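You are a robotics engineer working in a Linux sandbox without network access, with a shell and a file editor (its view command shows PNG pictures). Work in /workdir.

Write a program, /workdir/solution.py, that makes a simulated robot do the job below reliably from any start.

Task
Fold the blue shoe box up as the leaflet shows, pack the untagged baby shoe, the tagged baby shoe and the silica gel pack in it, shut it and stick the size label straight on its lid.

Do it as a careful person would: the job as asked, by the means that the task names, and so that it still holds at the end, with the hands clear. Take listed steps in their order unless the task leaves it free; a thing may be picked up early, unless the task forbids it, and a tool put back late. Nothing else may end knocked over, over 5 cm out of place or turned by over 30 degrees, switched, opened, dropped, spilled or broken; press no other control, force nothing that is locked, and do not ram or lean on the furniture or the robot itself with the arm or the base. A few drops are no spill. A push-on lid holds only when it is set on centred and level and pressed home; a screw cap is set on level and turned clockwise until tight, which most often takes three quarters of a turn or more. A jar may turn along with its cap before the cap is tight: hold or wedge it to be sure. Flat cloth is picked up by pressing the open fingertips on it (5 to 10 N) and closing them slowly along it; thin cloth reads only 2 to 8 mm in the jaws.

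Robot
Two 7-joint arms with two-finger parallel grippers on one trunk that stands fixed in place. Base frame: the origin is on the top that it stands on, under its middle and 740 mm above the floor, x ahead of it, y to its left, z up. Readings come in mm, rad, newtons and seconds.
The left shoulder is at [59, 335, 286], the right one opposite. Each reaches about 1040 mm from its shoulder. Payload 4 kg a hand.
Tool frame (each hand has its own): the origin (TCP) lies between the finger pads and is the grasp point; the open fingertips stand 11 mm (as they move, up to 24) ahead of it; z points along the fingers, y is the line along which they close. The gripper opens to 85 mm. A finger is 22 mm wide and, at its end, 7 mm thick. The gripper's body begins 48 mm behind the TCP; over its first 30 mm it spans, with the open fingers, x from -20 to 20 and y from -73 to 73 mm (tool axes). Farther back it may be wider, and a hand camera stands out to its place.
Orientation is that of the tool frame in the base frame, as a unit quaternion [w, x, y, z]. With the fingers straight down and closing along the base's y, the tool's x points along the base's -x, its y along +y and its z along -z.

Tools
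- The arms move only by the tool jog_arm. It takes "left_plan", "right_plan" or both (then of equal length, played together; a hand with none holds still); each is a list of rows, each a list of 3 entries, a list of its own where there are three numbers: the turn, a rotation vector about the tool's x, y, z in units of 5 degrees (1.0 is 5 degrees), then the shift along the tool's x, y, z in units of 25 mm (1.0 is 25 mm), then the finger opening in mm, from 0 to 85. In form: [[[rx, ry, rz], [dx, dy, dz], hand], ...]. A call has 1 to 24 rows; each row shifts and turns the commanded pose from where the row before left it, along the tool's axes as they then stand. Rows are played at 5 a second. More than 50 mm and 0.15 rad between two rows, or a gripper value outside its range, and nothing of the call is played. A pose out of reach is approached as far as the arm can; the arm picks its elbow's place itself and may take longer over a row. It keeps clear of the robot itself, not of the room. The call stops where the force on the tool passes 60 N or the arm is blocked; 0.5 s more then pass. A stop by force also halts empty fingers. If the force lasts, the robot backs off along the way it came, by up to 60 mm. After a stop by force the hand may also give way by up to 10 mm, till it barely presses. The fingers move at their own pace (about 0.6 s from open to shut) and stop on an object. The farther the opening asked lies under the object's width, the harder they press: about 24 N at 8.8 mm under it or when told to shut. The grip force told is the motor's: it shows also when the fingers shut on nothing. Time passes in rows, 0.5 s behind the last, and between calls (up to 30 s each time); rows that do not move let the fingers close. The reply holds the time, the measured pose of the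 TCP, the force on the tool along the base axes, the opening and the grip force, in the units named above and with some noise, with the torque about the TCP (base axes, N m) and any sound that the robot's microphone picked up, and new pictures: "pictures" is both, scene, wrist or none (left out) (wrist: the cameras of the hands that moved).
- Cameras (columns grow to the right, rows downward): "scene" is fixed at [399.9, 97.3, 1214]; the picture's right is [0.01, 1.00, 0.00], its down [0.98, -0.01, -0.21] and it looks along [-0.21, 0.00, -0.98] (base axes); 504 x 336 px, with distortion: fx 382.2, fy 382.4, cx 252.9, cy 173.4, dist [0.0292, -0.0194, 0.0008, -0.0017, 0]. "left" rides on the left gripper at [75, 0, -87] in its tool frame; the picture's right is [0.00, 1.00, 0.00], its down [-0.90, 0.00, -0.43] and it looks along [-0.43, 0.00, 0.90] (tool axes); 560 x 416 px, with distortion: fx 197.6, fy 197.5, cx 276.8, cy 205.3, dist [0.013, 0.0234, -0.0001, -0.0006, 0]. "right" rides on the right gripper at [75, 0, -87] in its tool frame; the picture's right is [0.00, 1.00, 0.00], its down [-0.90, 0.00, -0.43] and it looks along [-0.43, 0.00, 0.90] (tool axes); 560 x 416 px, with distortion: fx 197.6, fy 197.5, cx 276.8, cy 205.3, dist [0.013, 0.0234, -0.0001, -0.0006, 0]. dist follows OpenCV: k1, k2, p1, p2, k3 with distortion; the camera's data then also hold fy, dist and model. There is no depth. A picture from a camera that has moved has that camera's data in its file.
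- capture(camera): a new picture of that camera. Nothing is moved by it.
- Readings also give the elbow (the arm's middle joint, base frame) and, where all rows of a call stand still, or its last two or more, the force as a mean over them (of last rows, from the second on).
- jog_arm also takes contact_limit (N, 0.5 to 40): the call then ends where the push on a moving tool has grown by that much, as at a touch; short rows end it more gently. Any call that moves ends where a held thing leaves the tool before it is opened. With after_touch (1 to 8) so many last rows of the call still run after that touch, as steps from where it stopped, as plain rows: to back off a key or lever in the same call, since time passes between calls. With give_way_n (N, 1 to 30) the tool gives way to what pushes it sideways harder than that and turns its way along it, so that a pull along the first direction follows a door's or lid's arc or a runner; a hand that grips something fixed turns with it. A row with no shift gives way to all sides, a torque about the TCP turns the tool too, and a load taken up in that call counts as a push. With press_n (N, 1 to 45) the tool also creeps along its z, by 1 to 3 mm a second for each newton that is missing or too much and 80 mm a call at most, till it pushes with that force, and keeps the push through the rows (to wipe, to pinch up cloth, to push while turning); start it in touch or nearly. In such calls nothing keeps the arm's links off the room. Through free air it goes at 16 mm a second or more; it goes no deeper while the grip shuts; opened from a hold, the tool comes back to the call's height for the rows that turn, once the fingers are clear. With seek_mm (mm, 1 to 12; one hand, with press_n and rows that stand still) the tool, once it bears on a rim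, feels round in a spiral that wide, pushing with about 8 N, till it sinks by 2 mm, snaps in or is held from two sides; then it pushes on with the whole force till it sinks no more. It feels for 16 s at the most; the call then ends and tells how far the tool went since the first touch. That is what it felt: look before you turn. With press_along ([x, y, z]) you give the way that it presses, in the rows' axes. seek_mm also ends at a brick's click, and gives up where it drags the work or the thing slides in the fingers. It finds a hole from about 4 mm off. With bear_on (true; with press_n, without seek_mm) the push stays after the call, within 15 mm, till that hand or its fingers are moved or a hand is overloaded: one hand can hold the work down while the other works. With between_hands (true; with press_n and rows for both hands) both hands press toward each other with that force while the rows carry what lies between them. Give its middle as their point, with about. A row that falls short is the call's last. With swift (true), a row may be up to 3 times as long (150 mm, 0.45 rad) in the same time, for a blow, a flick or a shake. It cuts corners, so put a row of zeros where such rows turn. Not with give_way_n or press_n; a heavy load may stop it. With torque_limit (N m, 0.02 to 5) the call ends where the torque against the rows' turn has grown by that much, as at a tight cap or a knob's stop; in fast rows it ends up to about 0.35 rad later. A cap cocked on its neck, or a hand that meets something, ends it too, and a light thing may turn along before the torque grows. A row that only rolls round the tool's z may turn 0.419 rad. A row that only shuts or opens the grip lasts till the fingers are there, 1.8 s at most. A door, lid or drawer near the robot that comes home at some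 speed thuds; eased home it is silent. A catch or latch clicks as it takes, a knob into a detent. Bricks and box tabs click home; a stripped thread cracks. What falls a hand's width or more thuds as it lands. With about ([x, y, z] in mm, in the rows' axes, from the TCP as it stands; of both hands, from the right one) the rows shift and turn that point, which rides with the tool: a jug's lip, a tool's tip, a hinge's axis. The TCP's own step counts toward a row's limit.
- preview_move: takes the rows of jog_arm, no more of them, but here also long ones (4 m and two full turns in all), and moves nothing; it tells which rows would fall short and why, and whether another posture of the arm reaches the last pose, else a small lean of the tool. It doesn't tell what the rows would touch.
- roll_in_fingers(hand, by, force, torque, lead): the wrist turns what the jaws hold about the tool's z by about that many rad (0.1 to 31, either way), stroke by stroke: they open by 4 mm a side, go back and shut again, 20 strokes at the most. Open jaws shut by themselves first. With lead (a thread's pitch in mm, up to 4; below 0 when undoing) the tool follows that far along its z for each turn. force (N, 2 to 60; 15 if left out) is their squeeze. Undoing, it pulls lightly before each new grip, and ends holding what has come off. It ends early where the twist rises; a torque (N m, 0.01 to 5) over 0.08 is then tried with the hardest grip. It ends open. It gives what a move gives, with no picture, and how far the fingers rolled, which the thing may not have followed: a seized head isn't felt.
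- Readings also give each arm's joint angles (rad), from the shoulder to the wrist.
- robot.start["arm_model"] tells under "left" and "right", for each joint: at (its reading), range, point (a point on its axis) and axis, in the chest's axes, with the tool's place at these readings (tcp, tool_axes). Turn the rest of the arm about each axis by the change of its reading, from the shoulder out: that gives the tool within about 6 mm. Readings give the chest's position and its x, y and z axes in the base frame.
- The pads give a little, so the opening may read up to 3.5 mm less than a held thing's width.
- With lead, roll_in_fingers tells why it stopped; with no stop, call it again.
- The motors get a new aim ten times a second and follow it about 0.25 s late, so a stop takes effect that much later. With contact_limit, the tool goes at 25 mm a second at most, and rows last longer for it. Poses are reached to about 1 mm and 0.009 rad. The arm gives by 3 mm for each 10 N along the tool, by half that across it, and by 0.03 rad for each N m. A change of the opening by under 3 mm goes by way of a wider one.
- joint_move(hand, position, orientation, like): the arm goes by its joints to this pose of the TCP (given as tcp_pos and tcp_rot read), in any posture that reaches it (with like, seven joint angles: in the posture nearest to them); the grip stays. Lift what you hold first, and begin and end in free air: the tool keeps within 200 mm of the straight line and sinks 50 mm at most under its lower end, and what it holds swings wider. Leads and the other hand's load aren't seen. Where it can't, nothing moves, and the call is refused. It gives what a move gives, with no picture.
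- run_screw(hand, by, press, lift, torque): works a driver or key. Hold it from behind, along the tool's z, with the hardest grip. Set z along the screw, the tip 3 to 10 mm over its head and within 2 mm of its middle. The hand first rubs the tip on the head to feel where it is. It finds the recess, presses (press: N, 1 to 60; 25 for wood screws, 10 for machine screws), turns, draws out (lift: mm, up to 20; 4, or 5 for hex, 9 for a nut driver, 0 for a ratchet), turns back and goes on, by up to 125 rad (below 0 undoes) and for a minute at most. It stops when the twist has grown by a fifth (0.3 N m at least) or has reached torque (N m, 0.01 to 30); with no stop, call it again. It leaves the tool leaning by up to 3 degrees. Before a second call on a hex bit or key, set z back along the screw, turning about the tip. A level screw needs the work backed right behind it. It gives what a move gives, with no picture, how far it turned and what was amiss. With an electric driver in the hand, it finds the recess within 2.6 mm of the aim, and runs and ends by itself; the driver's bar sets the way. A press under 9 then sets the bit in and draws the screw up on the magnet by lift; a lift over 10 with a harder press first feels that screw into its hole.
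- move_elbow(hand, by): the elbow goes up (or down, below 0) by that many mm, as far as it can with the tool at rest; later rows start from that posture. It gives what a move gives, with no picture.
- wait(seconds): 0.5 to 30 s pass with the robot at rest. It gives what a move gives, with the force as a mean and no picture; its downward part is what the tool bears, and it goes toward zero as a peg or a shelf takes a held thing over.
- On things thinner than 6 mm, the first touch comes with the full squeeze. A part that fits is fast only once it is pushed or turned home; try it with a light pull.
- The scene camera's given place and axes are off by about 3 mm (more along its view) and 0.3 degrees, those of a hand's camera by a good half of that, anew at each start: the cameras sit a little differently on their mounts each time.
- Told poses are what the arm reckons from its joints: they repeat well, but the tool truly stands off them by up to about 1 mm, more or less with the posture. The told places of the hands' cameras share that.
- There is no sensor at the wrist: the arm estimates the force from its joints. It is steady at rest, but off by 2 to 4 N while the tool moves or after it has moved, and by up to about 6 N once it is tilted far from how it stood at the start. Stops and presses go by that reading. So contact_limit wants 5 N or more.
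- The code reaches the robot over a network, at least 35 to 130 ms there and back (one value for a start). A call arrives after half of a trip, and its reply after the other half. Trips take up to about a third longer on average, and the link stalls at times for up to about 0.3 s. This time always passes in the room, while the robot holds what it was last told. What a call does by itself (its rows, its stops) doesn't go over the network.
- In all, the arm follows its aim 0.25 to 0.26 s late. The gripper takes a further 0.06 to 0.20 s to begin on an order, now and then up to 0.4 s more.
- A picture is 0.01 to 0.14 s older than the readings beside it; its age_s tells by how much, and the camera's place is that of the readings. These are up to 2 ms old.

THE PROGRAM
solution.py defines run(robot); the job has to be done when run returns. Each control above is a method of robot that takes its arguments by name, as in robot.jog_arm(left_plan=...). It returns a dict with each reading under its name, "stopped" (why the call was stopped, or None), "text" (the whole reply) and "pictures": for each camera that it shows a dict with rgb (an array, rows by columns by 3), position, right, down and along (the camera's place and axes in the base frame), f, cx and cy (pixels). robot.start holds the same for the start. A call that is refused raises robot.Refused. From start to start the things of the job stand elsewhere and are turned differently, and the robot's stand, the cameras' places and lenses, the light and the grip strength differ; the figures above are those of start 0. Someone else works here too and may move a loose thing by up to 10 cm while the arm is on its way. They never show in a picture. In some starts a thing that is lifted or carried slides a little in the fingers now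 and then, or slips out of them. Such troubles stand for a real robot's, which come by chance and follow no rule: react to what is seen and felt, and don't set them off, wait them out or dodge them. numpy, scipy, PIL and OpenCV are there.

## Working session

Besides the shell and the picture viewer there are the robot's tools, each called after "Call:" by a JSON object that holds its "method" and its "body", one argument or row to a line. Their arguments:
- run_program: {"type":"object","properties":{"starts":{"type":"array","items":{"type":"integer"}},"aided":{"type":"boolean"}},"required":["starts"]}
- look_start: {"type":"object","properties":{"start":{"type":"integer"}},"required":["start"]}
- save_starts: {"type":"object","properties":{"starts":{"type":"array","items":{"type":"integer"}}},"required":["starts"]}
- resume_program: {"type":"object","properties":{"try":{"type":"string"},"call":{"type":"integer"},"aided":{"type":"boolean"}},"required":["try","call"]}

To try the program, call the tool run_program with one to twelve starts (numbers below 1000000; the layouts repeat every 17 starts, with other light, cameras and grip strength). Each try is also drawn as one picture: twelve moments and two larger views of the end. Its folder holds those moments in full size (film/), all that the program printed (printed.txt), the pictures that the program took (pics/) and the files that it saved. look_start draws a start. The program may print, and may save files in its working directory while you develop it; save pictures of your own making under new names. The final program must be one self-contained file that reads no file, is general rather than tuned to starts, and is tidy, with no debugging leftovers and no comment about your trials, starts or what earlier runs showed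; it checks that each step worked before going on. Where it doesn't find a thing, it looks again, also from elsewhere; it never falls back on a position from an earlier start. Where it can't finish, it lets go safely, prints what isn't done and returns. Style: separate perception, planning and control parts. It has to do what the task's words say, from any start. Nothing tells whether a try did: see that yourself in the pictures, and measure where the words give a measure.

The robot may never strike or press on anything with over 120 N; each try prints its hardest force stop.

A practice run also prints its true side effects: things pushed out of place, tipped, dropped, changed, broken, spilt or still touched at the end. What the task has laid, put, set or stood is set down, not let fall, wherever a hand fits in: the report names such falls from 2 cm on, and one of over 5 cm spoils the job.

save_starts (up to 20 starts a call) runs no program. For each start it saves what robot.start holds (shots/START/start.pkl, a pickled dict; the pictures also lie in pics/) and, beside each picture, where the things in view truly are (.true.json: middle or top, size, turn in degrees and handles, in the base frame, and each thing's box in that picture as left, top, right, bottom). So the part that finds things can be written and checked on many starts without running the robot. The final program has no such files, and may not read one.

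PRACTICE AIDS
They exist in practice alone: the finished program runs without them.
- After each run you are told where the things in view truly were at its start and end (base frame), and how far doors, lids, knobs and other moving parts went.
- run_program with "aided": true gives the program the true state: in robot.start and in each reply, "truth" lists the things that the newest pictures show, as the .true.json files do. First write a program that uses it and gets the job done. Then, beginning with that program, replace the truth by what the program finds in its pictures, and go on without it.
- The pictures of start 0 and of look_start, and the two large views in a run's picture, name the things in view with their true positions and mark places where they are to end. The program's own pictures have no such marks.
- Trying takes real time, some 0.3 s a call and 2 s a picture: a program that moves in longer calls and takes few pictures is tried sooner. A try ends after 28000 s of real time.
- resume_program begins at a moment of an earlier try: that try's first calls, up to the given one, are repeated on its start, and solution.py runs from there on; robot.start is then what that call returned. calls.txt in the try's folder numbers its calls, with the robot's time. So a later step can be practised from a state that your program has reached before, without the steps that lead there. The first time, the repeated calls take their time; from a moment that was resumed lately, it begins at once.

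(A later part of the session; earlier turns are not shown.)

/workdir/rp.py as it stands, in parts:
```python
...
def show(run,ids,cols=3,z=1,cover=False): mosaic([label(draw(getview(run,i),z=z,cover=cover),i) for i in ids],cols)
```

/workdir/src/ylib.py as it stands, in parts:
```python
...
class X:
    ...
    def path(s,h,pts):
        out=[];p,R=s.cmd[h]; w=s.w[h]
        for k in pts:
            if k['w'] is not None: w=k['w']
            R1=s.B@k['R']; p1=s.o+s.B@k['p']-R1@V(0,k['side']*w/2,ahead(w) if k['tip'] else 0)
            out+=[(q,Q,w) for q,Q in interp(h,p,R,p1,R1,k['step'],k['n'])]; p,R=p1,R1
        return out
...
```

```bash
cd /workdir; grep -n "PLAN choose_place\|== " runs/063_start18/log.txt | cut -c1-150; sed -n '/== 9/,$p' runs/063_start18/log.txt | cut -c1-260
```

```text
1:== 0 find the things call 0 t0
14:== 1 put the blank in reach call 19 t49
15:  PLAN choose_place (-1, array([ 475., -125.,  130.])) 7s
29:  PLAN choose_place (-1, array([ 475., -125.,  130.])) 5s
40:== 2 fold up the front and back walls call 40 t104
82:== 3 fold the first side wall call 89 t202
112:== 4 fold the second side wall call 129 t277
116:  PLAN choose_place (1, array([ 475., -150.,  110.])) 0s
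153:== 5 set the box ready for packing call 179 t380
157:  PLAN choose_place (-1, array([ 385., -225.,  160.])) 4s
164:== 6 pack the untagged shoe call 190 t404
179:== 7 pack the tagged shoe call 205 t439
195:== 8 pack the silica gel pack call 219 t464
210:== 9 shut the box call 234 t494
== 9 shut the box call 234 t494
 236 t498 fold_flap> 13 r [ 498. -220.  142.] r37 j-0.0/0.0 el4
   ? 237 left hand would fall short: row 11, 12, 13, 14, 15, 16 (row 11: the arm would meet the other arm; short by 46.0 mm and 0.209 rad; no clear posture reaches the last pose f
   ? 238 left hand would fall short: row 11, 12, 13, 14, 15, 16 (row 11: the arm would meet the other arm; short by 46.0 mm and 0.209 rad; no clear posture reaches the last pose f
   ? 239 left hand would fall short: row 11, 12, 13, 14, 15, 16, 17 (row 11: the arm would meet the other arm; short by 23.0 mm and 0.105 rad; no clear posture reaches the last po
   ? 240 left hand would fall short: row 9, 10, 11, 12, 13, 14, 15, 16 (row 9: the arm would meet the other arm; short by 41.0 mm and 0.157 rad; no clear posture reaches the last 
   ? 241 left hand would fall short: row 12, 13, 14, 15, 16, 17, 18, 19 (row 12: the arm would meet the other arm; short by 11.0 mm and 0.052 rad; no clear posture reaches the las
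   ? 242 left hand would fall short: row 10, 11, 12, 13, 14, 15, 16, 17 (row 10: the arm would meet the other arm; short by 61.0 mm and 0.244 rad; no clear posture reaches the las
   ? 243 left hand would fall short: row 12, 13, 14, 15, 16, 17, 18, 19 (row 12: the arm would meet the other arm; short by 56.0 mm and 0.227 rad; no clear posture reaches the las
   ! 244 ['left hand out of reach, approached as far as the arm can: row 21 (row 21: the arm would meet the other arm; short by 15.0 mm and 0.07 rad)']
 244 t505 fold_flap> 32 l [491. -16. 324.] r-63 j0.2/0.2 el19
 246 t506 fold_flap> 1 r [ 498. -220.  142.] r37 j-0.0/0.0 el4
   ? 247 left hand would fall short: row 1, 2, 3, 4, 5, 6, 7, 8, 9, 10, 11, 12 (row 1: the arm would meet the other arm; short by 14.0 mm and 0.052 rad; no clear posture reaches t
   ? 248 left hand would fall short: row 1, 2, 3, 4, 5, 6, 7, 8, 9, 10, 11, 12 (row 1: the arm would meet the other arm; short by 14.0 mm and 0.052 rad; no clear posture reaches t
   ? 249 left hand would fall short: row 11, 12 (row 11: the arm would meet the other arm; short by 32.0 mm and 0.087 rad; no clear posture reaches the last pose from here)
   ? 250 left hand would fall short: row 11, 12, 13 (row 11: the arm would meet the other arm; short by 18.0 mm and 0.052 rad; no clear posture reaches the last pose from here)
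   ? 251 left hand would fall short: row 2, 3, 4, 5, 6, 7, 8, 9, 10, 11, 12, 13, 14 (row 2: the arm would meet the other arm; short by 31.0 mm and 0.122 rad; no clear posture reac
   ? 252 left hand would fall short: row 2, 3, 13, 14, 15 (row 2: the arm would meet the other arm; short by 39.0 mm and 0.0 rad; no clear posture reaches the last pose from here)
   ? 253 left hand would fall short: row 2, 3, 4, 5, 6, 7, 8, 9, 10, 11, 12, 13, 14, 15, 16, 17, 18 (row 2: the arm would meet the other arm; short by 39.0 mm and 0.0 rad; no clea
   ! 254 ['left hand out of reach, approached as far as the arm can: row 1 (row 1: the arm would meet the other arm; short by 14.0 mm and 0.052 rad)']
 254 t508 fold_flap> 12 l [486. -32. 324.] r-64 j0.2/0.2 el18
 256 t513 begin_afresh> 21 l [400. 600. 330.] r-17 j0.6/0.9 el94
  UNWIND left begin_afresh [-0.   0.4  0.9  1.5 -0.3  1.5  0.3] [-0.6  0.3  0.1  1.4 -0.   1.4  0. ]
 260 t522 begin_afresh> 15 r [ 400. -600.  330.] r5 j0.3/0.4 el33
  UNWIND right begin_afresh [-0.4  0.3  0.4  1.4 -0.1  1.4  0.1] [-0.6  0.3  0.2  1.4 -0.   1.4  0. ]
 264 t530 fold_flap> 15 r [ 498. -220.  142.] r30 j-0.1/-0.2 el41
   ? 265 left hand would fall short: row 11, 15, 16 (row 11: the arm would meet the other arm; short by 25.0 mm and 0.105 rad; no clear posture reaches the last pose from here; it
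   ? 266 left hand would fall short: row 11, 15, 16 (row 11: the arm would meet the other arm; short by 25.0 mm and 0.105 rad; no clear posture reaches the last pose from here; it
   ? 267 left hand would fall short: row 11, 12, 13, 14, 15, 16, 17 (row 11: the arm would meet the other arm; short by 15.0 mm and 0.07 rad; no clear posture reaches the last pos
   ? 268 left hand would fall short: row 9, 10, 11, 12, 13, 14, 15, 16 (row 9: the arm would meet the other arm; short by 38.0 mm and 0.14 rad; no clear posture reaches the last p
   ? 269 left hand would fall short: row 12, 13, 14, 15, 16, 17, 18, 19 (row 12: the arm would meet the other arm; short by 11.0 mm and 0.052 rad; no clear posture reaches the las
   ? 270 left hand would fall short: row 10, 11, 12, 13, 14, 15, 16, 17 (row 10: the arm would meet the other arm; short by 58.0 mm and 0.227 rad; no clear posture reaches the las
   ? 271 left hand would fall short: row 12, 13, 14, 15, 16, 17, 18, 19 (row 12: the arm would meet the other arm; short by 58.0 mm and 0.227 rad; no clear posture reaches the las
   ! 272 ['left hand out of reach, approached as far as the arm can: row 21 (row 21: the arm would meet the other arm; short by 5.0 mm and 0.017 rad)']
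 272 t536 fold_flap> 32 l [491. -27. 324.] r-47 j-0.4/-0.5 el58
  TROUBLE OutOfReach('a pose was out of reach of the left hand') ['fold_flap', 'approach', 'travel', '_travel', '<lambda>', '_', 'play']
  state#75 {'lbe': 90, 'li': 95, 'lfe': 90, 'back': 84, 'lo': 90, 'front': 90, 'lt': 84}
 276 t543 let_go 13 r e[-0.3 -0.2  1.9] F[-0. -0.  0.] w76.4 r36
   ! 277 ['left hand out of reach, approached as far as the arm can: row 10 (row 10: the arm would meet the other arm; short by 29.0 mm and 0.105 rad)']
 277 t546 fold_flap> 12 l [ 309. -235.  322.] r-70 j-0.3/-0.6 el91 r [ 498. -219.  144.] r31 j-0.1/-0.2 el41
 279 t547 fold_flap> 1 r [ 498. -220.  142.] r31 j-0.1/-0.2 el42
   ? 280 left hand would fall short: row 1, 2, 3 (row 1: the arm would meet the other arm; short by 31.0 mm and 0.122 rad; no clear posture reaches the last pose from here; it doe
   ? 281 left hand would fall short: row 1, 2, 3 (row 1: the arm would meet the other arm; short by 31.0 mm and 0.122 rad; no clear posture reaches the last pose from here; it doe
   ? 282 left hand would fall short: row 4, 5 (row 4: the arm would meet the other arm; short by 9.0 mm and 0.017 rad; no clear posture reaches the last pose from here; it does wi
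   ? 283 left hand would fall short: row 1, 2, 3, 4, 5 (row 1: the arm would meet the other arm; short by 38.0 mm and 0.0 rad; no clear posture reaches the last pose from here; it
   ? 284 left hand would fall short: row 1, 5, 6 (row 1: the arm would meet the other arm; short by 38.0 mm and 0.0 rad; no clear posture reaches the last pose from here; it does 
   ? 285 left hand would fall short: row 1, 2, 3, 4, 5, 6, 7, 8, 9 (row 1: the arm would meet the other arm; short by 39.0 mm and 0.0 rad; no clear posture reaches the last pose f
   ? 286 left hand would fall short: row 1, 2, 3, 7, 8 (row 1: the arm would meet the other arm; short by 39.0 mm and 0.0 rad; no clear posture reaches the last pose from here; it
   ! 287 ['left hand out of reach, approached as far as the arm can: row 1 (row 1: the arm would meet the other arm; short by 31.0 mm and 0.122 rad)']
 287 t549 fold_flap> 3 l [ 310. -235.  322.] r-70 j-0.3/-0.6 el90
 290 t559 begin_afresh> 30 l [400. 600. 330.] r45 j-0.8/-1.7 el260
  UNWIND left begin_afresh [-1.4  0.8 -1.7  1.4  0.8  1.8 -0.8] [-0.6  0.3  0.1  1.4 -0.   1.4  0. ]
 294 t570 begin_afresh> 15 r [ 400. -600.  330.] r1 j0.1/0.2 el13
  UNWIND right begin_afresh [-0.6  0.3  0.2  1.4 -0.   1.4  0. ] [-0.6  0.3  0.2  1.4 -0.   1.4  0. ]
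 298 t576 fold_flap> 15 r [ 498. -220.  142.] r31 j-0.1/-0.2 el42
   ? 299 left hand would fall short: row 15, 16 (row 15: the arm would meet the other arm; short by 16.0 mm and 0.07 rad; no clear posture reaches the last pose from here; it does
   ? 300 left hand would fall short: row 15, 16 (row 15: the arm would meet the other arm; short by 16.0 mm and 0.07 rad; no clear posture reaches the last pose from here; it does
   ? 301 left hand would fall short: row 11, 12, 13, 14, 15, 16, 17 (row 11: the arm would meet the other arm; short by 10.0 mm and 0.052 rad; no clear posture reaches the last po
   ? 302 left hand would fall short: row 9, 10, 11, 12, 13, 14, 15, 16 (row 9: the arm would meet the other arm; short by 40.0 mm and 0.157 rad; no clear posture reaches the last 
   ? 303 left hand would fall short: row 12, 13, 14, 15, 16, 17, 18, 19 (row 12: the arm would meet the other arm; short by 9.0 mm and 0.035 rad; no clear posture reaches the last
   ? 304 left hand would fall short: row 10, 11, 12, 13, 14, 15, 16, 17 (row 10: the arm would meet the other arm; short by 63.0 mm and 0.244 rad; no clear posture reaches the las
   ? 305 left hand would fall short: row 12, 13, 14, 15, 16, 17, 18, 19 (row 12: the arm would meet the other arm; short by 59.0 mm and 0.227 rad; no clear posture reaches the las
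   ! 307 ['left hand out of reach, approached as far as the arm can: row 6 (row 6: the arm would meet the other arm; short by 18.0 mm and 0.07 rad)']
 307 t585 fold_flap> 32 l [ 300. -233.  320.] r-71 j-0.3/-0.6 el90
  TROUBLE OutOfReach('a pose was out of reach of the left hand') ['fold_flap', 'approach', 'travel', '_travel', '<lambda>', '_', 'play']
  state#78 {'lbe': 90, 'li': 95, 'lfe': 90, 'lo': 90, 'front': 90, 'lt': 84}
 311 t592 let_go 13 r e[-1.2 -0.3  1.4] F[-0. -1. -1.] w76.0 r35
   ! 312 ['left hand out of reach, approached as far as the arm can: row 4 (row 4: the arm would meet the other arm; short by 5.0 mm and 0.0 rad)']
 312 t593 fold_flap> 5 l [ 235. -224.  320.] r-77 j-0.4/-0.6 el95 r [ 498. -219.  143.] r30 j-0.2/-0.3 el47
 314 t595 fold_flap> 1 r [ 498. -220.  142.] r28 j-0.2/-0.3 el53
   ? 315 left hand would fall short: row 1, 2 (row 1: the arm would meet the other arm; short by 22.0 mm and 0.017 rad; no clear posture reaches the last pose from here; it does w
   ? 316 left hand would fall short: row 1, 2 (row 1: the arm would meet the other arm; short by 22.0 mm and 0.017 rad; no clear posture reaches the last pose from here; it does w
   ? 317 left hand would fall short: row 1, 2, 3 (row 1: the arm would meet the other arm; short by 37.0 mm and 0.0 rad; no clear posture reaches the last pose from here; it does 
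   ? 318 left hand would fall short: row 5 (row 5: the arm would meet the other arm; short by 37.0 mm and 0.0 rad; no clear posture reaches the last pose from here; it does with t
   ? 319 left hand would fall short: row 1, 5, 6 (row 1: the arm would meet the other arm; short by 37.0 mm and 0.0 rad; no clear posture reaches the last pose from here; it does 
   ? 320 left hand would fall short: row 1, 2, 3, 4, 5 (row 1: the arm would meet the other arm; short by 37.0 mm and 0.0 rad; no clear posture reaches the last pose from here; it
   ? 321 left hand would fall short: row 1, 2, 3, 7, 8 (row 1: the arm would meet the other arm; short by 37.0 mm and 0.0 rad; no clear posture reaches the last pose from here; it
   ! 322 ['left hand out of reach, approached as far as the arm can: row 1 (row 1: the arm would meet the other arm; short by 22.0 mm and 0.017 rad)']
 322 t597 fold_flap> 2 l [ 235. -225.  321.] r-77 j-0.4/-0.6 el95
 325 t605 begin_afresh> 32 l [400. 600. 330.] r-2 j0.1/0.2 el16
  UNWIND left begin_afresh [-0.5  0.3  0.2  1.4 -0.1  1.4  0. ] [-0.6  0.3  0.1  1.4 -0.   1.4  0. ]
 329 t612 begin_afresh> 15 r [ 400. -600.  330.] r0 j0.1/0.1 el6
  UNWIND right begin_afresh [-0.6  0.3  0.1  1.4 -0.   1.4  0. ] [-0.6  0.3  0.1  1.4 -0.   1.4  0. ]
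 333 t619 fold_flap> 15 r [ 498. -220.  142.] r31 j-0.1/-0.2 el41
   ? 334 left hand would fall short: row 11, 15, 16 (row 11: the arm would meet the other arm; short by 9.0 mm and 0.035 rad; no clear posture reaches the last pose from here; it 
   ? 335 left hand would fall short: row 11, 15, 16 (row 11: the arm would meet the other arm; short by 9.0 mm and 0.035 rad; no clear posture reaches the last pose from here; it 
   ? 336 left hand would fall short: row 11, 12, 13, 14, 15, 16, 17 (row 11: the arm would meet the other arm; short by 12.0 mm and 0.052 rad; no clear posture reaches the last po
   ? 337 left hand would fall short: row 9, 10, 11, 12, 13, 14, 15, 16 (row 9: the arm would meet the other arm; short by 38.0 mm and 0.14 rad; no clear posture reaches the last p
   ? 338 left hand would fall short: row 12, 13, 14, 15, 16, 17, 18, 19 (row 12: the arm would meet the other arm; short by 8.0 mm and 0.035 rad; no clear posture reaches the last
   ? 339 left hand would fall short: row 10, 11, 12, 13, 14, 15, 16, 17 (row 10: the arm would meet the other arm; short by 58.0 mm and 0.227 rad; no clear posture reaches the las
   ? 340 left hand would fall short: row 12, 13, 14, 15, 16, 17, 18, 19 (row 12: the arm would meet the other arm; short by 57.0 mm and 0.227 rad; no clear posture reaches the las
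   ! 342 ['left hand out of reach, approached as far as the arm can: row 6 (row 6: the arm would meet the other arm; short by 15.0 mm and 0.052 rad)']
 342 t628 fold_flap> 32 l [ 302. -234.  323.] r-71 j-0.4/-0.6 el90
  TROUBLE OutOfReach('a pose was out of reach of the left hand') ['shut', 'with_retries', 'fold_flap', 'approach', 'travel', '_travel', '<lambda>', '_', 'play']
  state#81 {'lbe': 90, 'li': 95, 'lfe': 90, 'lo': 90, 'front': 90, 'lt': 84}
 346 t635 let_go 13 r e[-0.8 -0.5  2.2] F[-0. -2.  0.] w76.0 r35
```

```bash
cd /workdir; sed -n '/== 2/,$p' runs/063_start31/log.txt | cut -c1-200 | grep -v "lift_edge" | head -75
```

```text
== 2 fold up the front and back walls call 147 t346
 149 t350 fold_front_wall> 12 l [480. 226. 143.] r127 j-0.5/-0.7 el123
 151 t351 fold_front_wall> 3 r [332. 152. 133.] r-19 j0.5/0.9 el141
  LOOK#70 fold_front_wall moved[-0.1  0.4  0. ] err[-0.4 -0.   0.2] q0.94 n527 0.5s front?=-2/0 
 154 t354 fold_front_wall 8 r e[ 0.4 -1.6 15.4] F[-6.  5. 26.] w0.0 r-4
  LOOK#72 fold_front_wall moved[0.3 0.2 0.5] err[-1.2  0.2 -0.4] q0.93 n296 0.6s front?=15/16 
 160 t366 fold_front_wall 20 l e[ 1.2 -5.   6.5] F[-1. -5. 16.] w57.5 r148
 162 t381 fold_front_wall 8 l e[ 2.1 -1.2  0.2] F[-1. -1. -1.] w39.7 r130
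 163 t383 fold_front_wall 7 r e[ 0.  -1.7  1.6] F[ 1.  0. -1.] w0.0 r-18
  LOOK#74 fold_front_wall moved[ 0.1 -0.1  0.1] err[-1.  -0.9 -0.3] q0.87 n515 0.6s front?=88/87 rfe=2/-13 lfe=-12/-13 
 167 t391 fold_back_wall> 24 r [259.  28. 143.] r132 j0.1/0.2 el15
 169 t394 fold_back_wall> 12 l [332. 231. 133.] r61 j-0.8/-1.2 el235
  LOOK#76 fold_back_wall moved[1.6 0.7 0.1] err[ 0.6 -0.2 -0.2] q0.92 n565 0.6s front=87/87 rfe=4/-13 lfe=-10/- lbe?=1/0 
 172 t396 fold_back_wall 6 l e[ 1.4 -0.9  9.4] F[ 1.  5. 30.] w0.0 r69
 176 t410 fold_back_wall 21 r e[-0.3 -2.2  1.8] F[-1.  2.  2.] w2.7 r22
 177 t415 fold_back_wall 19 r e[ 0.2 -4.   7.6] F[-0. -2.  8.] w6.3 r106
 178 t416 fold_back_wall 3 r e[-1.  -5.6 10.9] F[-3. -2. 18.] w4.4 r106
 179 t418 fold_back_wall 6 l e[ 1.4 -1.3  0.8] F[-0. -0. -1.] w0.0 r61
== 3 fold the first side wall call 179 t418
 181 t420 fold_ears> 5 l [350. 395. 131.] r21 j-0.8/-1.5 el348
  LOOK#78 fold_ears moved[ 1.4 -3.4  0.3] err[0.  0.4 0.1] q0.76 n279 0.5s front=87/- back=82/- lfe=-11/-13 lbe=59/57 
 185 t427 fold_ears 30 l e[ 2.4 -0.7 -0.4] F[1. 0. 0.] w0.0 r33
  LOOK#80 fold_ears moved[-0.1 -1.1 -0.9] err[-0.   0.3 -0.8] q0.83 n277 0.6s front=86/87 back=83/80 rfe=-11/-13 rbe?=80/- lfe=-11/-13 lbe=59/57 
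 189 t436 fold_ears 33 l e[ 1.1 -1.1 -0.3] F[-1. -0. -1.] w57.5 r119
  LOOK#82 look_at_front_ear moved[ 0.  -0.1 -0. ] err[ 0.   0.2 -0.8] q0.89 n347 0.6s front=88/- back=82/80 rfe=55/52 rbe=80/82 lfe=0/-13 lbe=60/58 
  EAR 53 52.0
 193 t444 fold_ears 28 l e[ 1.9 -0.2 -0.3] F[-0.  1. -1.] w54.0 r122
 195 t448 fold_ears> 12 l [337. 433. 143.] r28 j-1.0/-1.5 el268
  LOOK#84 look_at_front_ear moved[0.9 0.2 0.1] err[-0.1  0.4 -0.7] q0.92 n318 0.6s front=87/87 back=82/80 rfe=78/- rbe?=80/- lfe=0/-13 lbe=60/57 
  EAR 85 None
 199 t449 raise_side_wall> 1 l [336. 434. 143.] r28 j-1.0/-1.5 el266
 203 t461 raise_side_wall 17 l e[ 2.  -0.7  0.2] F[-1. -0.  1.] w3.1 r54
 204 t467 raise_side_wall 21 l e[ 1.2 -1.5 -0.6] F[-1. -1.  0.] w0.0 r21
  LOOK#86 raise_side_wall moved[-0.2  0.2  0.1] err[-0.3  0.7 -0.6] q0.87 n353 0.7s front=85/85 back=83/80 rfe=84/- rbe=80/- ro?=35/- rt=31/- ri?=2/30 lfe=-12/-13 lbe=59/57 
 208 t477 latch_side_wall 38 l e[ 0.9 -1.5  0.4] F[-2.  1.  3.] w43.3 r63
 209 t479 latch_side_wall 7 l e[-4.  -2.2  2.5] F[-10.   1.   8.] w23.1 r70
 210 t481 press 9 l e[-0.5 -3.  17.8] F[-1.  1. 55.] w15.1 r76
 211 t482 press 2 l e[-0.  -2.1 -1.1] F[-4. -2. -0.] w14.5 r74
   ! 212 ['stopped in row 9 (left hand): the force on the tool passed its limit at 62 N (the readings are from after the stop); the commanded pose is now the measured one']
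 213 t486 press 9 l e[-0.4 -0.1  0.3] F[-0.  1.  7.] w9.7 r75
 214 t487 press 2 l e[ 0.8 -0.9 -1.6] F[ 3. -3. -1.] w10.1 r75
   ! 215 ['stopped in row 9 (left hand): the force on the tool passed its limit at 64 N (the readings are from after the stop); the commanded pose is now the measured one']
 216 t491 press 9 l e[-0.3  0.   0. ] F[ 0. -0.  8.] w9.7 r75
 217 t492 press 2 l e[ 0.4 -0.7 -1.7] F[ 2. -2.  2.] w10.1 r75
   ! 218 ['stopped in row 10 (left hand): the force on the tool passed its limit at 67 N (the readings are from after the stop); the commanded pose is now the measured one']
 219 t496 press 10 l e[-0.2  0.   0. ] F[-0.  1.  8.] w9.7 r75
 220 t497 press 2 l e[ 0.6 -0.5 -1.8] F[ 1. -0.  1.] w9.7 r75
   ! 221 ['stopped in row 10 (left hand): the force on the tool passed its limit at 69 N (the readings are from after the stop); the commanded pose is now the measured one']
 222 t500 press 10 l e[ 0.4 -0.   0. ] F[1. 0. 8.] w9.7 r75
 223 t501 press 2 l e[ 0.5 -0.4 -2.1] F[ 3. -1.  0.] w9.2 r75
   ! 224 ['stopped in row 10 (left hand): the force on the tool passed its limit at 67 N (the readings are from after the stop); the commanded pose is now the measured one']
 225 t505 press 10 l e[-0.2  0.   0. ] F[-0. -0.  9.] w9.2 r74
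 226 t506 press 2 l e[ 0.6 -0.1 -2. ] F[ 1. -2. -1.] w9.7 r74
   ! 227 ['stopped in row 10 (left hand): the force on the tool passed its limit at 69 N (the readings are from after the stop); the commanded pose is now the measured one']
 228 t510 press 10 l e[-0.2  0.   0. ] F[ 1. -0.  9.] w10.7 r74
 229 t512 press 2 l e[-0.1 -0.3 -1.9] F[-3. -1. -1.] w10.7 r73
   ! 230 ['stopped in row 10 (left hand): the force on the tool passed its limit at 70 N (the readings are from after the stop); the commanded pose is now the measured one']
 231 t516 press 10 l e[-0.1  0.   0. ] F[-0.  1.  5.] w9.2 r74
 232 t517 press 2 l e[ 0.5  0.3 -2.1] F[-1.  1. -0.] w9.2 r73
   ! 233 ['stopped in row 10 (left hand): the force on the tool passed its limit at 69 N (the readings are from after the stop); the commanded pose is now the measured one']
 234 t521 press 10 l e[-0.3  0.   0.1] F[1. 1. 7.] w9.7 r73
 235 t522 press 2 l e[ 0.1 -0.3 -1.9] F[ 2.  0. -0.] w10.1 r73
   ! 236 ['stopped in row 10 (left hand): the force on the tool passed its limit at 68 N (the readings are from after the stop); the commanded pose is now the measured one']
 237 t525 press 10 l e[-0.2  0.   0. ] F[1. 2. 8.] w10.1 r73
 238 t526 press 2 l e[-0.2 -1.  -2.1] F[ 1. -1. -1.] w10.5 r72
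   ! 239 ['stopped in row 10 (left hand): the force on the tool passed its limit at 70 N (the readings are from after the stop); the commanded pose is now the measured one']
 240 t531 press 10 l e[-0.  -0.1  0. ] F[0. 2. 5.] w9.2 r73
 241 t532 press 2 l e[ 0.6 -0.2 -2.5] F[1. 1. 4.] w9.2 r72
   ! 242 ['stopped in row 10 (left hand): the force on the tool passed its limit at 67 N (the readings are from after the stop); the commanded pose is now the measured one']
 243 t536 press 10 l e[-0.2  0.   0. ] F[0. 1. 9.] w9.7 r72
 244 t537 press 2 l e[-0.3 -1.  -1.8] F[0. 0. 0.] w9.7 r71
   ! 245 ['stopped in row 10 (left hand): the force on the tool passed its limit at 62 N (the readings are from after the stop); the commanded pose is now the measured one']
   ! 246 ['stopped in row 2 (left hand): the held thing left the tool; the commanded pose is now the measured one']
 246 t542 press 10 l e[0. 0. 0.] F[-0.  2.  2.] w10.1 r72
 247 t543 press 2 l e[ 0.5 -0.2 -1.6] F[-1. -0. -2.] w9.2 r70
```

```bash
cd /workdir; grep -h "fold_back_wall [0-9]* [lr] e.* w[3-9]" runs/063*/log.txt | cut -c1-100; grep -H "fold_ears moved" runs/063*/log.txt | grep -o "start[0-9]*\|back=[0-9]*/[0-9]*" | paste - - | awk '{printf "%s %s; ",$1,$2}'; python - <<'EOF'
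import sys; sys.path.insert(0,"/workdir")
from rp import *
show('063_start31',[76,77,78,79,80,81],3)
EOF
```

```text
 86 t195 fold_back_wall 21 l e[-2.3 -1.2  0.8] F[-3.  1. -1.] w3.2 r-33
 87 t199 fold_back_wall 19 l e[-2.2 -1.3  4.3] F[-2. -1.  7.] w4.4 r-60
 88 t200 fold_back_wall 3 l e[-1.5 -1.8 10.5] F[ 2. -3. 20.] w3.2 r-60
 76 t188 fold_back_wall 21 l e[-0.8  0.8 -1.2] F[ 2. -3.  2.] w3.3 r-20
 77 t193 fold_back_wall 19 l e[-1.2  0.4  2.8] F[-2.  3. 11.] w3.6 r-101
 78 t194 fold_back_wall 3 l e[-1.4  0.2 10.3] F[ 1.  3. 29.] w3.3 r-101
 65 t162 fold_back_wall 19 l e[-0.1 -0.2  3.8] F[2. 1. 7.] w4.4 r-104
 66 t164 fold_back_wall 3 l e[ 0.3 -0.5 10.4] F[ 5.  1. 21.] w3.6 r-104
 65 t148 fold_back_wall 21 l e[-1.4 -0.4 -1.1] F[-5.  0. -0.] w3.2 r-13
 66 t152 fold_back_wall 19 l e[-1.3  0.2  1.8] F[-0.  0.  6.] w3.6 r-89
 67 t153 fold_back_wall 3 l e[-1.3 -0.1 10.3] F[ 4.  3. 25.] w3.2 r-90
 177 t415 fold_back_wall 19 r e[ 0.2 -4.   7.6] F[-0. -2.  8.] w6.3 r106
 178 t416 fold_back_wall 3 r e[-1.  -5.6 10.9] F[-3. -2. 18.] w4.4 r106
 66 t159 fold_back_wall 21 l e[-1.9 -0.6 -0.3] F[-6.  0. -0.] w3.1 r-14
 67 t164 fold_back_wall 19 l e[-1.1  0.   1.9] F[ 5. -1.  6.] w3.9 r-111
 68 t165 fold_back_wall 3 l e[-0.8 -0.3 10.2] F[ 9.  1. 23.] w3.9 r-112
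 59 t146 fold_back_wall 21 l e[-0.7 -0.4  0.6] F[-5. -1. -0.] w3.3 r-11
 60 t151 fold_back_wall 19 l e[-0.6 -0.5  1.7] F[ 1.  2. -1.] w3.7 r-84
 61 t152 fold_back_wall 3 l e[-0.6 -0.6 10.2] F[ 5.  4. 24.] w3.7 r-85
 84 t185 fold_back_wall 21 l e[-0.9 -0.2  0.3] F[-2. -2. -1.] w3.3 r11
 85 t190 fold_back_wall 19 l e[-0.5  0.   2.4] F[2. 2. 4.] w3.6 r-111
 86 t191 fold_back_wall 3 l e[-0.5 -0.5 10.3] F[ 8.  3. 24.] w3.6 r-111
 76 t169 fold_back_wall 19 r e[-0.5 -1.5  2.7] F[-3. -1.  0.] w3.1 r114
 77 t170 fold_back_wall 3 r e[-0.8 -2.2 10.5] F[-8.  2. 16.] w3.1 r114
 63 t140 fold_back_wall 21 r e[ 1.9 -0.4 -0.6] F[ 2. -1.  2.] w3.2 r-7
 64 t144 fold_back_wall 19 r e[ 1.2 -2.   3.2] F[ 1. -2.  7.] w5.1 r96
 65 t146 fold_back_wall 3 r e[ 0.9 -2.2 10.2] F[-2. -0. 23.] w4.4 r96
 60 t150 fold_back_wall 19 l e[ 0.5 -1.   2.7] F[6. 0. 3.] w3.6 r-108
 61 t151 fold_back_wall 3 l e[ 0.5 -1.4 10.4] F[ 7.  0. 18.] w3.3 r-108
 61 t148 fold_back_wall 21 r e[ 1.3 -0.8 -0.5] F[ 2. -1. -2.] w3.1 r-7
 62 t152 fold_back_wall 19 r e[ 0.8 -0.8  3. ] F[-3. -0.  6.] w5.2 r96
 63 t153 fold_back_wall 3 r e[ 0.4 -1.5 10. ] F[-6.  0. 21.] w4.5 r96
start18 back=86/; start18 back=87/86; start18 back=85/84; start18 back=85/84; start27 back=87/; start27 back=88/88; start27 back=86/85; start27 back=84/85; start28 back=86/; start28 back=87/85; start28 back=85/85; start28 back=85/85; start30 back=86/; start30 back=87/86; start30 back=85/85; start30 back=84/85; start31 back=82/; start31 back=83/80; start36 back=84/; start36 back=86/84; start36 back=86/84; start36 back=85/84; start37 back=86/; start37 back=86/85; start37 back=85/85; start37 back=85/85; start38 back=86/; start38 back=88/86; start38 back=86/84; start38 back=85/84; start51 back=88/; start51 back=89/87; start51 back=86/85; start51 back=84/85; start58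 back=84/; start58 back=84/82; start58 back=85/84; start58 back=85/84; start60 back=87/; start60 back=89/88; start60 back=86/84; start60 back=84/84; start84 back=83/; start84 back=83/82; start84 back=86/84; start84 back=84/84; 
```

View /workdir/runs/063_start31/film.png

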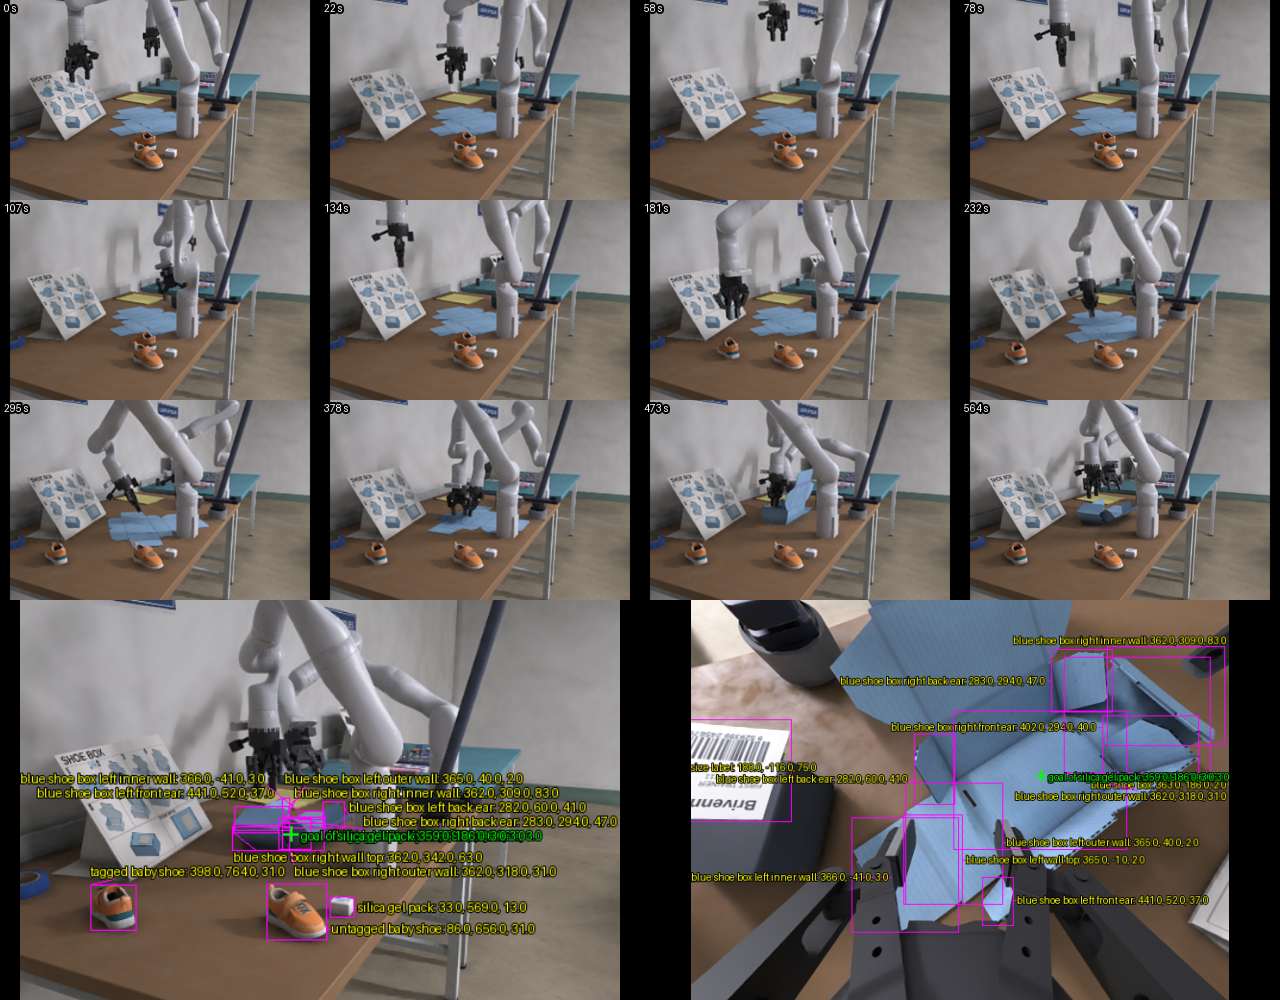

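```bash
cd /workdir; cat p/c2*; grep -n "def tabledraw" -A14 rp.py
```

```text
# ======================================================================================
# Planning: the moves that fold the box
#
# All are given in the box's frame, for a working hand on its +u side and a holding hand that comes
# from the other side; `on_side` mirrors them.
# ======================================================================================

OUT, IN = 0, 180                            # azimuths on the working hand's side
UPRIGHT = down(FRONT)
WALL_MIDDLE = 104.5                         # u of a finished side wall


def on_side(side, way):
    return way if side > 0 else way._replace(p=way.p * (-1, 1, 1), R=way.R * np.outer((-1, 1, 1), (1, -1, 1)))


class Script(NamedTuple):
    """Named runs of waypoints for the two hands, and the edge that the working hand lifts first."""
    work: dict
    hold: dict = {}
    edge: object = None

    def ways(self):
        """All waypoints of the working hand and of the holding hand."""
        return sum(self.work.values(), self.edge.ways() if self.edge else []), sum(self.hold.values(), [])


class Crease:
    """Places measured outward from a crease; the jaws close across it.

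    A flat panel is lifted by pushing the outer finger against its free edge and swinging it up by
    friction. It springs back part of the way, which leaves room for the finger to run under it.
    """

    def __init__(self, point, azimuth, length, camera):
        self.point, self.azimuth, self.length, self.R = vec(*point, 0), azimuth, length, down(camera)
        self.out = spin(azimuth)[:, 0]
        self.outer = 1 if self.R[:, 1] @ self.out > 0 else -1

    def finger(self, out, z, tilt, width=55, which=1, **pace):
        """The tip of the outer finger (which = 1) or the inner one (-1) at this place."""
        return tips_at(self.point + self.out * out + (0, 0, z), lean(self.azimuth, tilt) @ self.R, width,
                       which * self.outer, **pace)

    def jaws(self, out, z, width, tilt=0, **pace):
        return tcp_at(self.point + self.out * out + (0, 0, z), lean(self.azimuth, tilt) @ self.R, width, **pace)

    def above(self):
        return self.finger(self.length + 9, 120, 6)

    def at_edge(self, out, z, level, **pace):
        """The deeper the outer finger reaches, the more the hand leans, so that the inner one clears the card."""
        return self.finger(out, z, 5 - 1.5 * level, **pace)

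    def beside(self, level=0):
        return [self.at_edge(self.length + 9, 15, level), self.at_edge(self.length + 9, level, level, step=6)]

    def against(self, out, level):
        return self.at_edge(out, level, level, step=5)

    def arc(self, edge, squeeze, level=0):
        """Swing up the edge that was felt at `edge`, pressed in by `squeeze`."""
        angles = (1.5, 3.5, 6, 10, 15, 21, 28, 35, 42, 50, 58)[:11 if self.length > 76 else 10]
        radii = self.length - np.interp(angles, [0, 12, 40, 70], [squeeze, squeeze + 1.5, squeeze + 1.5, 5])
        ways = [self.at_edge(edge - self.length + radius * cos(angle), radius * sin(angle) + level + 0.7, level)
                for angle, radius in zip(angles, radii)]
        off, angle = self.length + 16, angles[-1] - 5
        return ways + [self.finger(off * cos(angle), off * sin(angle), 10), self.finger(self.length + 9, 45, 20)]

    def ramp(self):
        """Run the outer finger under the lifted panel and stand it up between the jaws."""
        scale = self.length / 75
        return [self.finger(self.length + 1, 6, 20, step=20), self.finger(self.length - 11, 7, 20),
                self.finger(43.5 * scale, 25 * scale, 20, step=12), self.finger(23.5 * scale, 38 * scale, 15, step=15),
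                self.finger(9.5, 42 * scale, 5)]

    def ways(self):
        return [self.above()] + self.beside() + self.arc(self.length, 5)


def tip_corner(R):
    """How far the lowest corner of the shut fingertips lies under their middle."""
    return 11 * abs(R[2, 0]) + 7 * abs(R[2, 1])


def pressing(point, R, depth=3):
    """Shut fingertips that come down on the flat card, and leave it again."""
    over, near = tips_at((*point, 110), R, 0), tips_at((*point, 14), R, 0)
    return {'start': [over], 'press': [near, tips_at((*point, -depth), R, 0, step=6)],
            'leave': [near.paced(8), over]}


def wall_grip(z, width, v=-5, **pace):
    return tcp_at((min(WALL_MIDDLE, 109.8 - width / 2), v, z), UPRIGHT, width, **pace)


def front_wall_script():
    """The wall is folded far over and held there, so that it springs back to about upright."""
    wall = Crease((80, -66.5), FRONT, 75, OUT)

    def over(angle):
        return wall.finger(60 * cos(angle) + 1.5 * sin(angle), 1.5 + 60 * sin(angle) - 1.5 * cos(angle), 0)

    return Script({'fold': [wall.finger(83, 45, 20), *wall.ramp(), wall.finger(-10, 58, 0, step=15),
                            *map(over, (110, 120, 130, 136, 142, 148, 154))],
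                   'leave': [*map(over, (140, 125, 110, 95)), wall.jaws(0, 64, 40, rows=2), wall.jaws(0, 125, 40)]},
                  pressing((-22, 20), lean(IN, 15) @ lean(BACK, 6) @ UPRIGHT, depth=12),
                  Crease((45, -66.5), FRONT, 75, OUT))


def back_wall_script():
    """The wall is raised by its ear, which the hand then keeps to hold the box."""
    ear = Crease((105, 97), OUT, 63, BACK)

    def held(wall, fold, rise=0):
        turn = lean(FRONT, wall) @ lean(OUT, 90 - fold)
        return tips_at(vec(105, 66.5, 1.5 + rise) + turn @ (0, 6.5, 36), turn @ lean(BACK, 50) @ down(BACK), 0)

    loose = held(88, 55, 3).opened(24)
    return Script({'pinch': [*ear.ramp(), ear.jaws(0, 56, 20, rows=2), held(0, 90).opened(20, 1), held(0, 90).opened(0)],
                   'raise': [*(held(wall, 90) for wall in (3, 7, 12, 18, 25, 33, 41, 48)),
                             *map(held, (55, 62, 68, 74, 79, 85, 90), (85, 78, 71, 64, 58, 55, 55))],
                   'bear': [held(90, 55, -9).paced(4)],
                   'leave': [held(88, 55, 3).paced(4), *(held(88, fold, 3) for fold in (75, 100, 80, 60)),
                             loose, loose.drawn_back(110), tips_at((200, -20, 130), lean(OUT, 15) @ UPRIGHT, 0)]},
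                  pressing((-50, 28), lean(FRONT, 15) @ UPRIGHT), ear)


def ears_script(back_ear_out, low=16):
    """Both ears of a side are pushed far in, so that they stay across the end of the floor."""
    def tips(u, v, z, out, forward, **pace):
        return tips_at((u, v, z), lean(FRONT, forward) @ lean(OUT, out) @ UPRIGHT, 0, **pace)

    def behind_ear(angle, z=low, radius=42, gap=15):
        return tips(105 + radius * cos(angle) + gap * sin(angle), -67.5 + radius * sin(angle) - gap * cos(angle), z,
                    25, -8 * max(0, angle - 60) / 90)

    def astride(u, v, width, z=46, **pace):
        """The jaws astride the front wall, the outer finger at (u, v)."""
        return Crease((u, 0), FRONT, 0, OUT).finger(-v, z, 0, width, **pace)

    if back_ear_out:
        behind = [(200, 0, 110, 30, 0), (195, 45, 40, 47, 0), (195, 92, 24, 47, 0), (158, 90, 22, 47, 0),
                  (157, 70, 22, 47, 0), (155, 50, 22, 47, 0), (148, 32, 22, 45, 8), (132, 20, 24, 35, 14),
                  (112, 16, 28, 25, 18), (90, 20, 32, 20, 22)]
    else:
        behind = [(190, 5, 110, 15, 20), (170, 38, 26, 15, 20), (150, 30, 24, 15, 20), (132, 20, 24, 15, 20),
                  (112, 16, 28, 15, 20), (90, 20, 32, 15, 22)]
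    return Script({
        'start': [tips(*behind[0])],
        'back': [*(tips(*place) for place in behind[1:]), tips(74, 32, 36, 15, 24), tips(66, 44, 38, 15, 25),
                 tips(65, 47, 38, 15, 25, rows=5), tips(80, 15, 45, 15, 22), tips(90, 0, 95, 15, 15),
                 tips(170, -70, 120, 20, 0), behind_ear(-40, 110, 50, 30)],
        'front': [behind_ear(-40, 110, 50, 30), behind_ear(-40, low, 50, 30),
                  *map(behind_ear, (*range(-30, 121, 15), 105, 90, 75, 60)), behind_ear(60, 100, gap=28),
                  astride(165, -84, 58, 110)],
        'squeeze': [astride(165, -84, 58), astride(108, -84, 58, step=12), astride(106, -68.5, 45, rows=2),
                    astride(72, -68.5, 45, step=12), astride(72, -68.5, 30), astride(72, -68.5, 16, rows=4)],
        'leave': [astride(72, -68.5, 30), astride(72, -68.5, 45, rows=2), astride(104, -68.5, 45, step=12),
                  astride(130, -78, 54, step=12), astride(134, -78, 54, 120)]})


def side_wall_script():
    """The side panel is raised by its inner wall, which is then rolled in over the ears and squeezed flat."""
    inner, middle = Crease((186.5, -5), OUT, 79, FRONT), Crease((0, -5), OUT, 0, FRONT)

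    def carried(angle, width=0, **pace):
        tilt, grip = 10 * (angle - 20) / 68, 56 - 3 * (angle - 20) / 68
        return middle.jaws(108 + 81.8 * cos(angle + 1) - grip * sin(tilt), 1.5 + 81.8 * sin(angle + 1) + grip * cos(tilt),
                           width, -tilt, **pace)

    def pushing(u, z, tilt, width, **pace):
        return middle.finger(u, z, tilt, width, which=-1, **pace)

    return Script({
        'pinch': [inner.finger(80, 6, 20, step=20), inner.finger(67, 7, 20), inner.finger(45, 30, 20, step=12),
                  inner.finger(22, 52, 15, step=15), inner.finger(3, 62, 5), carried(20, 20, rows=2), carried(20, rows=3)],
        'raise': [*map(carried, (28, 36, 45, 54, 63, 72, 80, 86, 89, 89, 89))],
        'let go': [carried(89, 40, rows=2), inner.jaws(-60, 135, 60), inner.jaws(-30, 130, 60), inner.jaws(0, 120, 60),
                   inner.jaws(10, 175, 60), inner.jaws(70, 170, 0, 15)],
        'tip in': [pushing(235, 95, 15, 0), pushing(175, 95, 15, 0, step=20), pushing(135, 105, 15, 0, step=15),
                   pushing(105, 110, 12, 0, step=15), pushing(84, 104, 8, 0, step=12), pushing(70, 92, 0, 0, step=12),
                   pushing(66, 82, -8, 0, rows=3)],
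        'straddle': [*(pushing(66, 82, -8, width) for width in range(6, 73, 6)), pushing(66, 80, 0, 72),
                     pushing(66, 78, 8, 72)],
        'roll': [pushing(*place) for place in ((66, 78, 12, 62), (66, 77, 12, 53), (66, 76, 12, 45), (66, 72, 10, 44),
                                               (66, 66, 8, 44), (67, 60, 6, 43))],
        'flatten': [pushing(*place) for place in ((69, 54, 4, 41), (72, 48, 2, 38), (76, 43, 0, 34), (80, 39, 0, 30),
                                                  (85, 36, 0, 25), (90, 34, 0, 20), (95, 33, 0, 15))]},
        edge=Crease((186.5, 20), OUT, 79, FRONT))


def latch_press(width, depth):
    """With the jaws set to this width, press the wall's top down with the palm."""
    return [wall_grip(36, 13.5, rows=2), wall_grip(36, width, rows=3), wall_grip(depth, width, step=8),
            wall_grip(depth, width)]


LID_CREASE = vec(0, 66.5 + 75.5 * cos(85), 1.5 + 75.5 * sin(85))     # with the back wall at 85 degrees
LID_OPEN = -5                               # the open lid's usual lean toward the front, from the vertical


def flap_script(slant=LID_OPEN):
    """The lid's flap is pinched at its corner and folded far over."""
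    def held(fold, width=0, **pace):
        turn = lean(FRONT, slant + fold)
        corner = LID_CREASE + lean(FRONT, slant) @ (0, 0, 129) + turn @ (60, 0, 36)
        return tips_at(corner, turn @ lean(OUT, 45) @ down(OUT), 0, **pace)._replace(width=width)

    def wall(z, width, **pace):
        return tips_at((-WALL_MIDDLE, -2 - (z - 54) * 0.47, z), lean(FRONT, 25) @ UPRIGHT, width, **pace)

    return Script({'start': [held(0, 50).drawn_back(90)], 'pinch': [held(0, 50, step=20), held(0, rows=3)],
                   'fold': [*map(held, (*range(8, 105, 8), *[108] * 6))],
                   'leave': [*map(held, (96, 84, 72, 60)), held(58, 30, rows=3), held(58, 30).drawn_back(80)]},
                  {'start': [wall(120, 23)], 'pinch': [wall(54, 23, step=20), wall(54, 0, rows=3)],
                   'leave': [wall(54, 23, rows=3), wall(120, 23)]})


def wing_script(slant=LID_OPEN):
    """A wing is folded in and carries the lid forward until it dips inside the side wall."""
    def held(lid, fold, width=0, **pace):
        tip = lean(FRONT, lid)
        turn = tip @ spin(-fold)
        return tips_at(LID_CREASE + tip @ (97, 0, 0) + turn @ (54, 0, 72), turn @ lean(OUT, 22) @ down(OUT), 0,
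                       **pace)._replace(width=width)

    loose = held(40, 92, 20, rows=3)
    aside = loose.drawn_back(55).shifted((70, 0, 30))
    return Script({'start': [held(slant, 0, 40).drawn_back(70)],
                   'pinch': [held(slant, 0, 40, step=20), held(slant, 0, rows=4)],
                   'fold': [held(slant, fold) for fold in (*range(7, 92, 7), 97, 97)],
                   'lower': [held(lid, np.interp(lid, [30, 42], [96, 92])) for lid in (*np.arange(slant + 8, 27, 7), 30, 35, 40)],
                   'leave': [loose, loose.drawn_back(45), aside._replace(R=lean(FRONT, 40) @ spin(-92) @ lean(OUT, 5) @ down(OUT))]})


def lid_script():
    """One finger on the lid and one on the flap fold the flap under; the lid is lowered so and pushed shut."""
    def astride(lid, fold, width=None, tilt=None, **pace):
        crease = Crease((20, 0), BACK, 0, OUT)
        _, v, z = LID_CREASE + lean(FRONT, lid) @ (0, 1.5, 129 - 47)
        return crease.finger(v, z, 90 - lid - fold / 2 if tilt is None else -tilt,
                             94 * cos(fold / 2) + 3 * sin(fold / 2) if width is None else width, **pace)

    def on_lid(z, **pace):
        return tips_at((0, -45, z), UPRIGHT, 85, **pace)

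    return Script({'start': [tips_at((170, -40, 290), lean(FRONT, 10) @ down(-20), 85), astride(41, 57, 85).drawn_back(70)],
                   'take': [astride(41, 57, 85).drawn_back(1, step=15)],
                   'fold': [*(astride(42, fold) for fold in (62, 68, 75, 82, 90)),
                            *(astride(44, fold) for fold in (98, 106, 113, 120, 125, 125))],
                   'lower': [astride(lid, 125) for lid in (48, 52, 56, 59, 62, 64)],
                   'tuck': [astride(lid, 0, width, tilt, rows=rows) for lid, width, tilt, rows in (
                       (66, 49, 30, 1), (67.5, 52, 25, 2), (68.5, 56, 20, 1), (69, 62, 17, 2), (70, 74, 16, 1), (71, 85, 16, 3))],
                   'again': [astride(lid, 0, 85, tilt) for lid, tilt in ((64, 10), (56, 0), (48, -10), (44, -15))],
                   'push': [astride(lid, 0, 85, 16) for lid in (74, 77, 80, 84, 88, 90, 92, 92)],
                   'leave': [astride(90, 0, 85, 16).drawn_back(60), on_lid(140)],
                   'press': [on_lid(84), on_lid(72, step=4), on_lid(72, rows=8), on_lid(100, step=10), on_lid(160)]})
```

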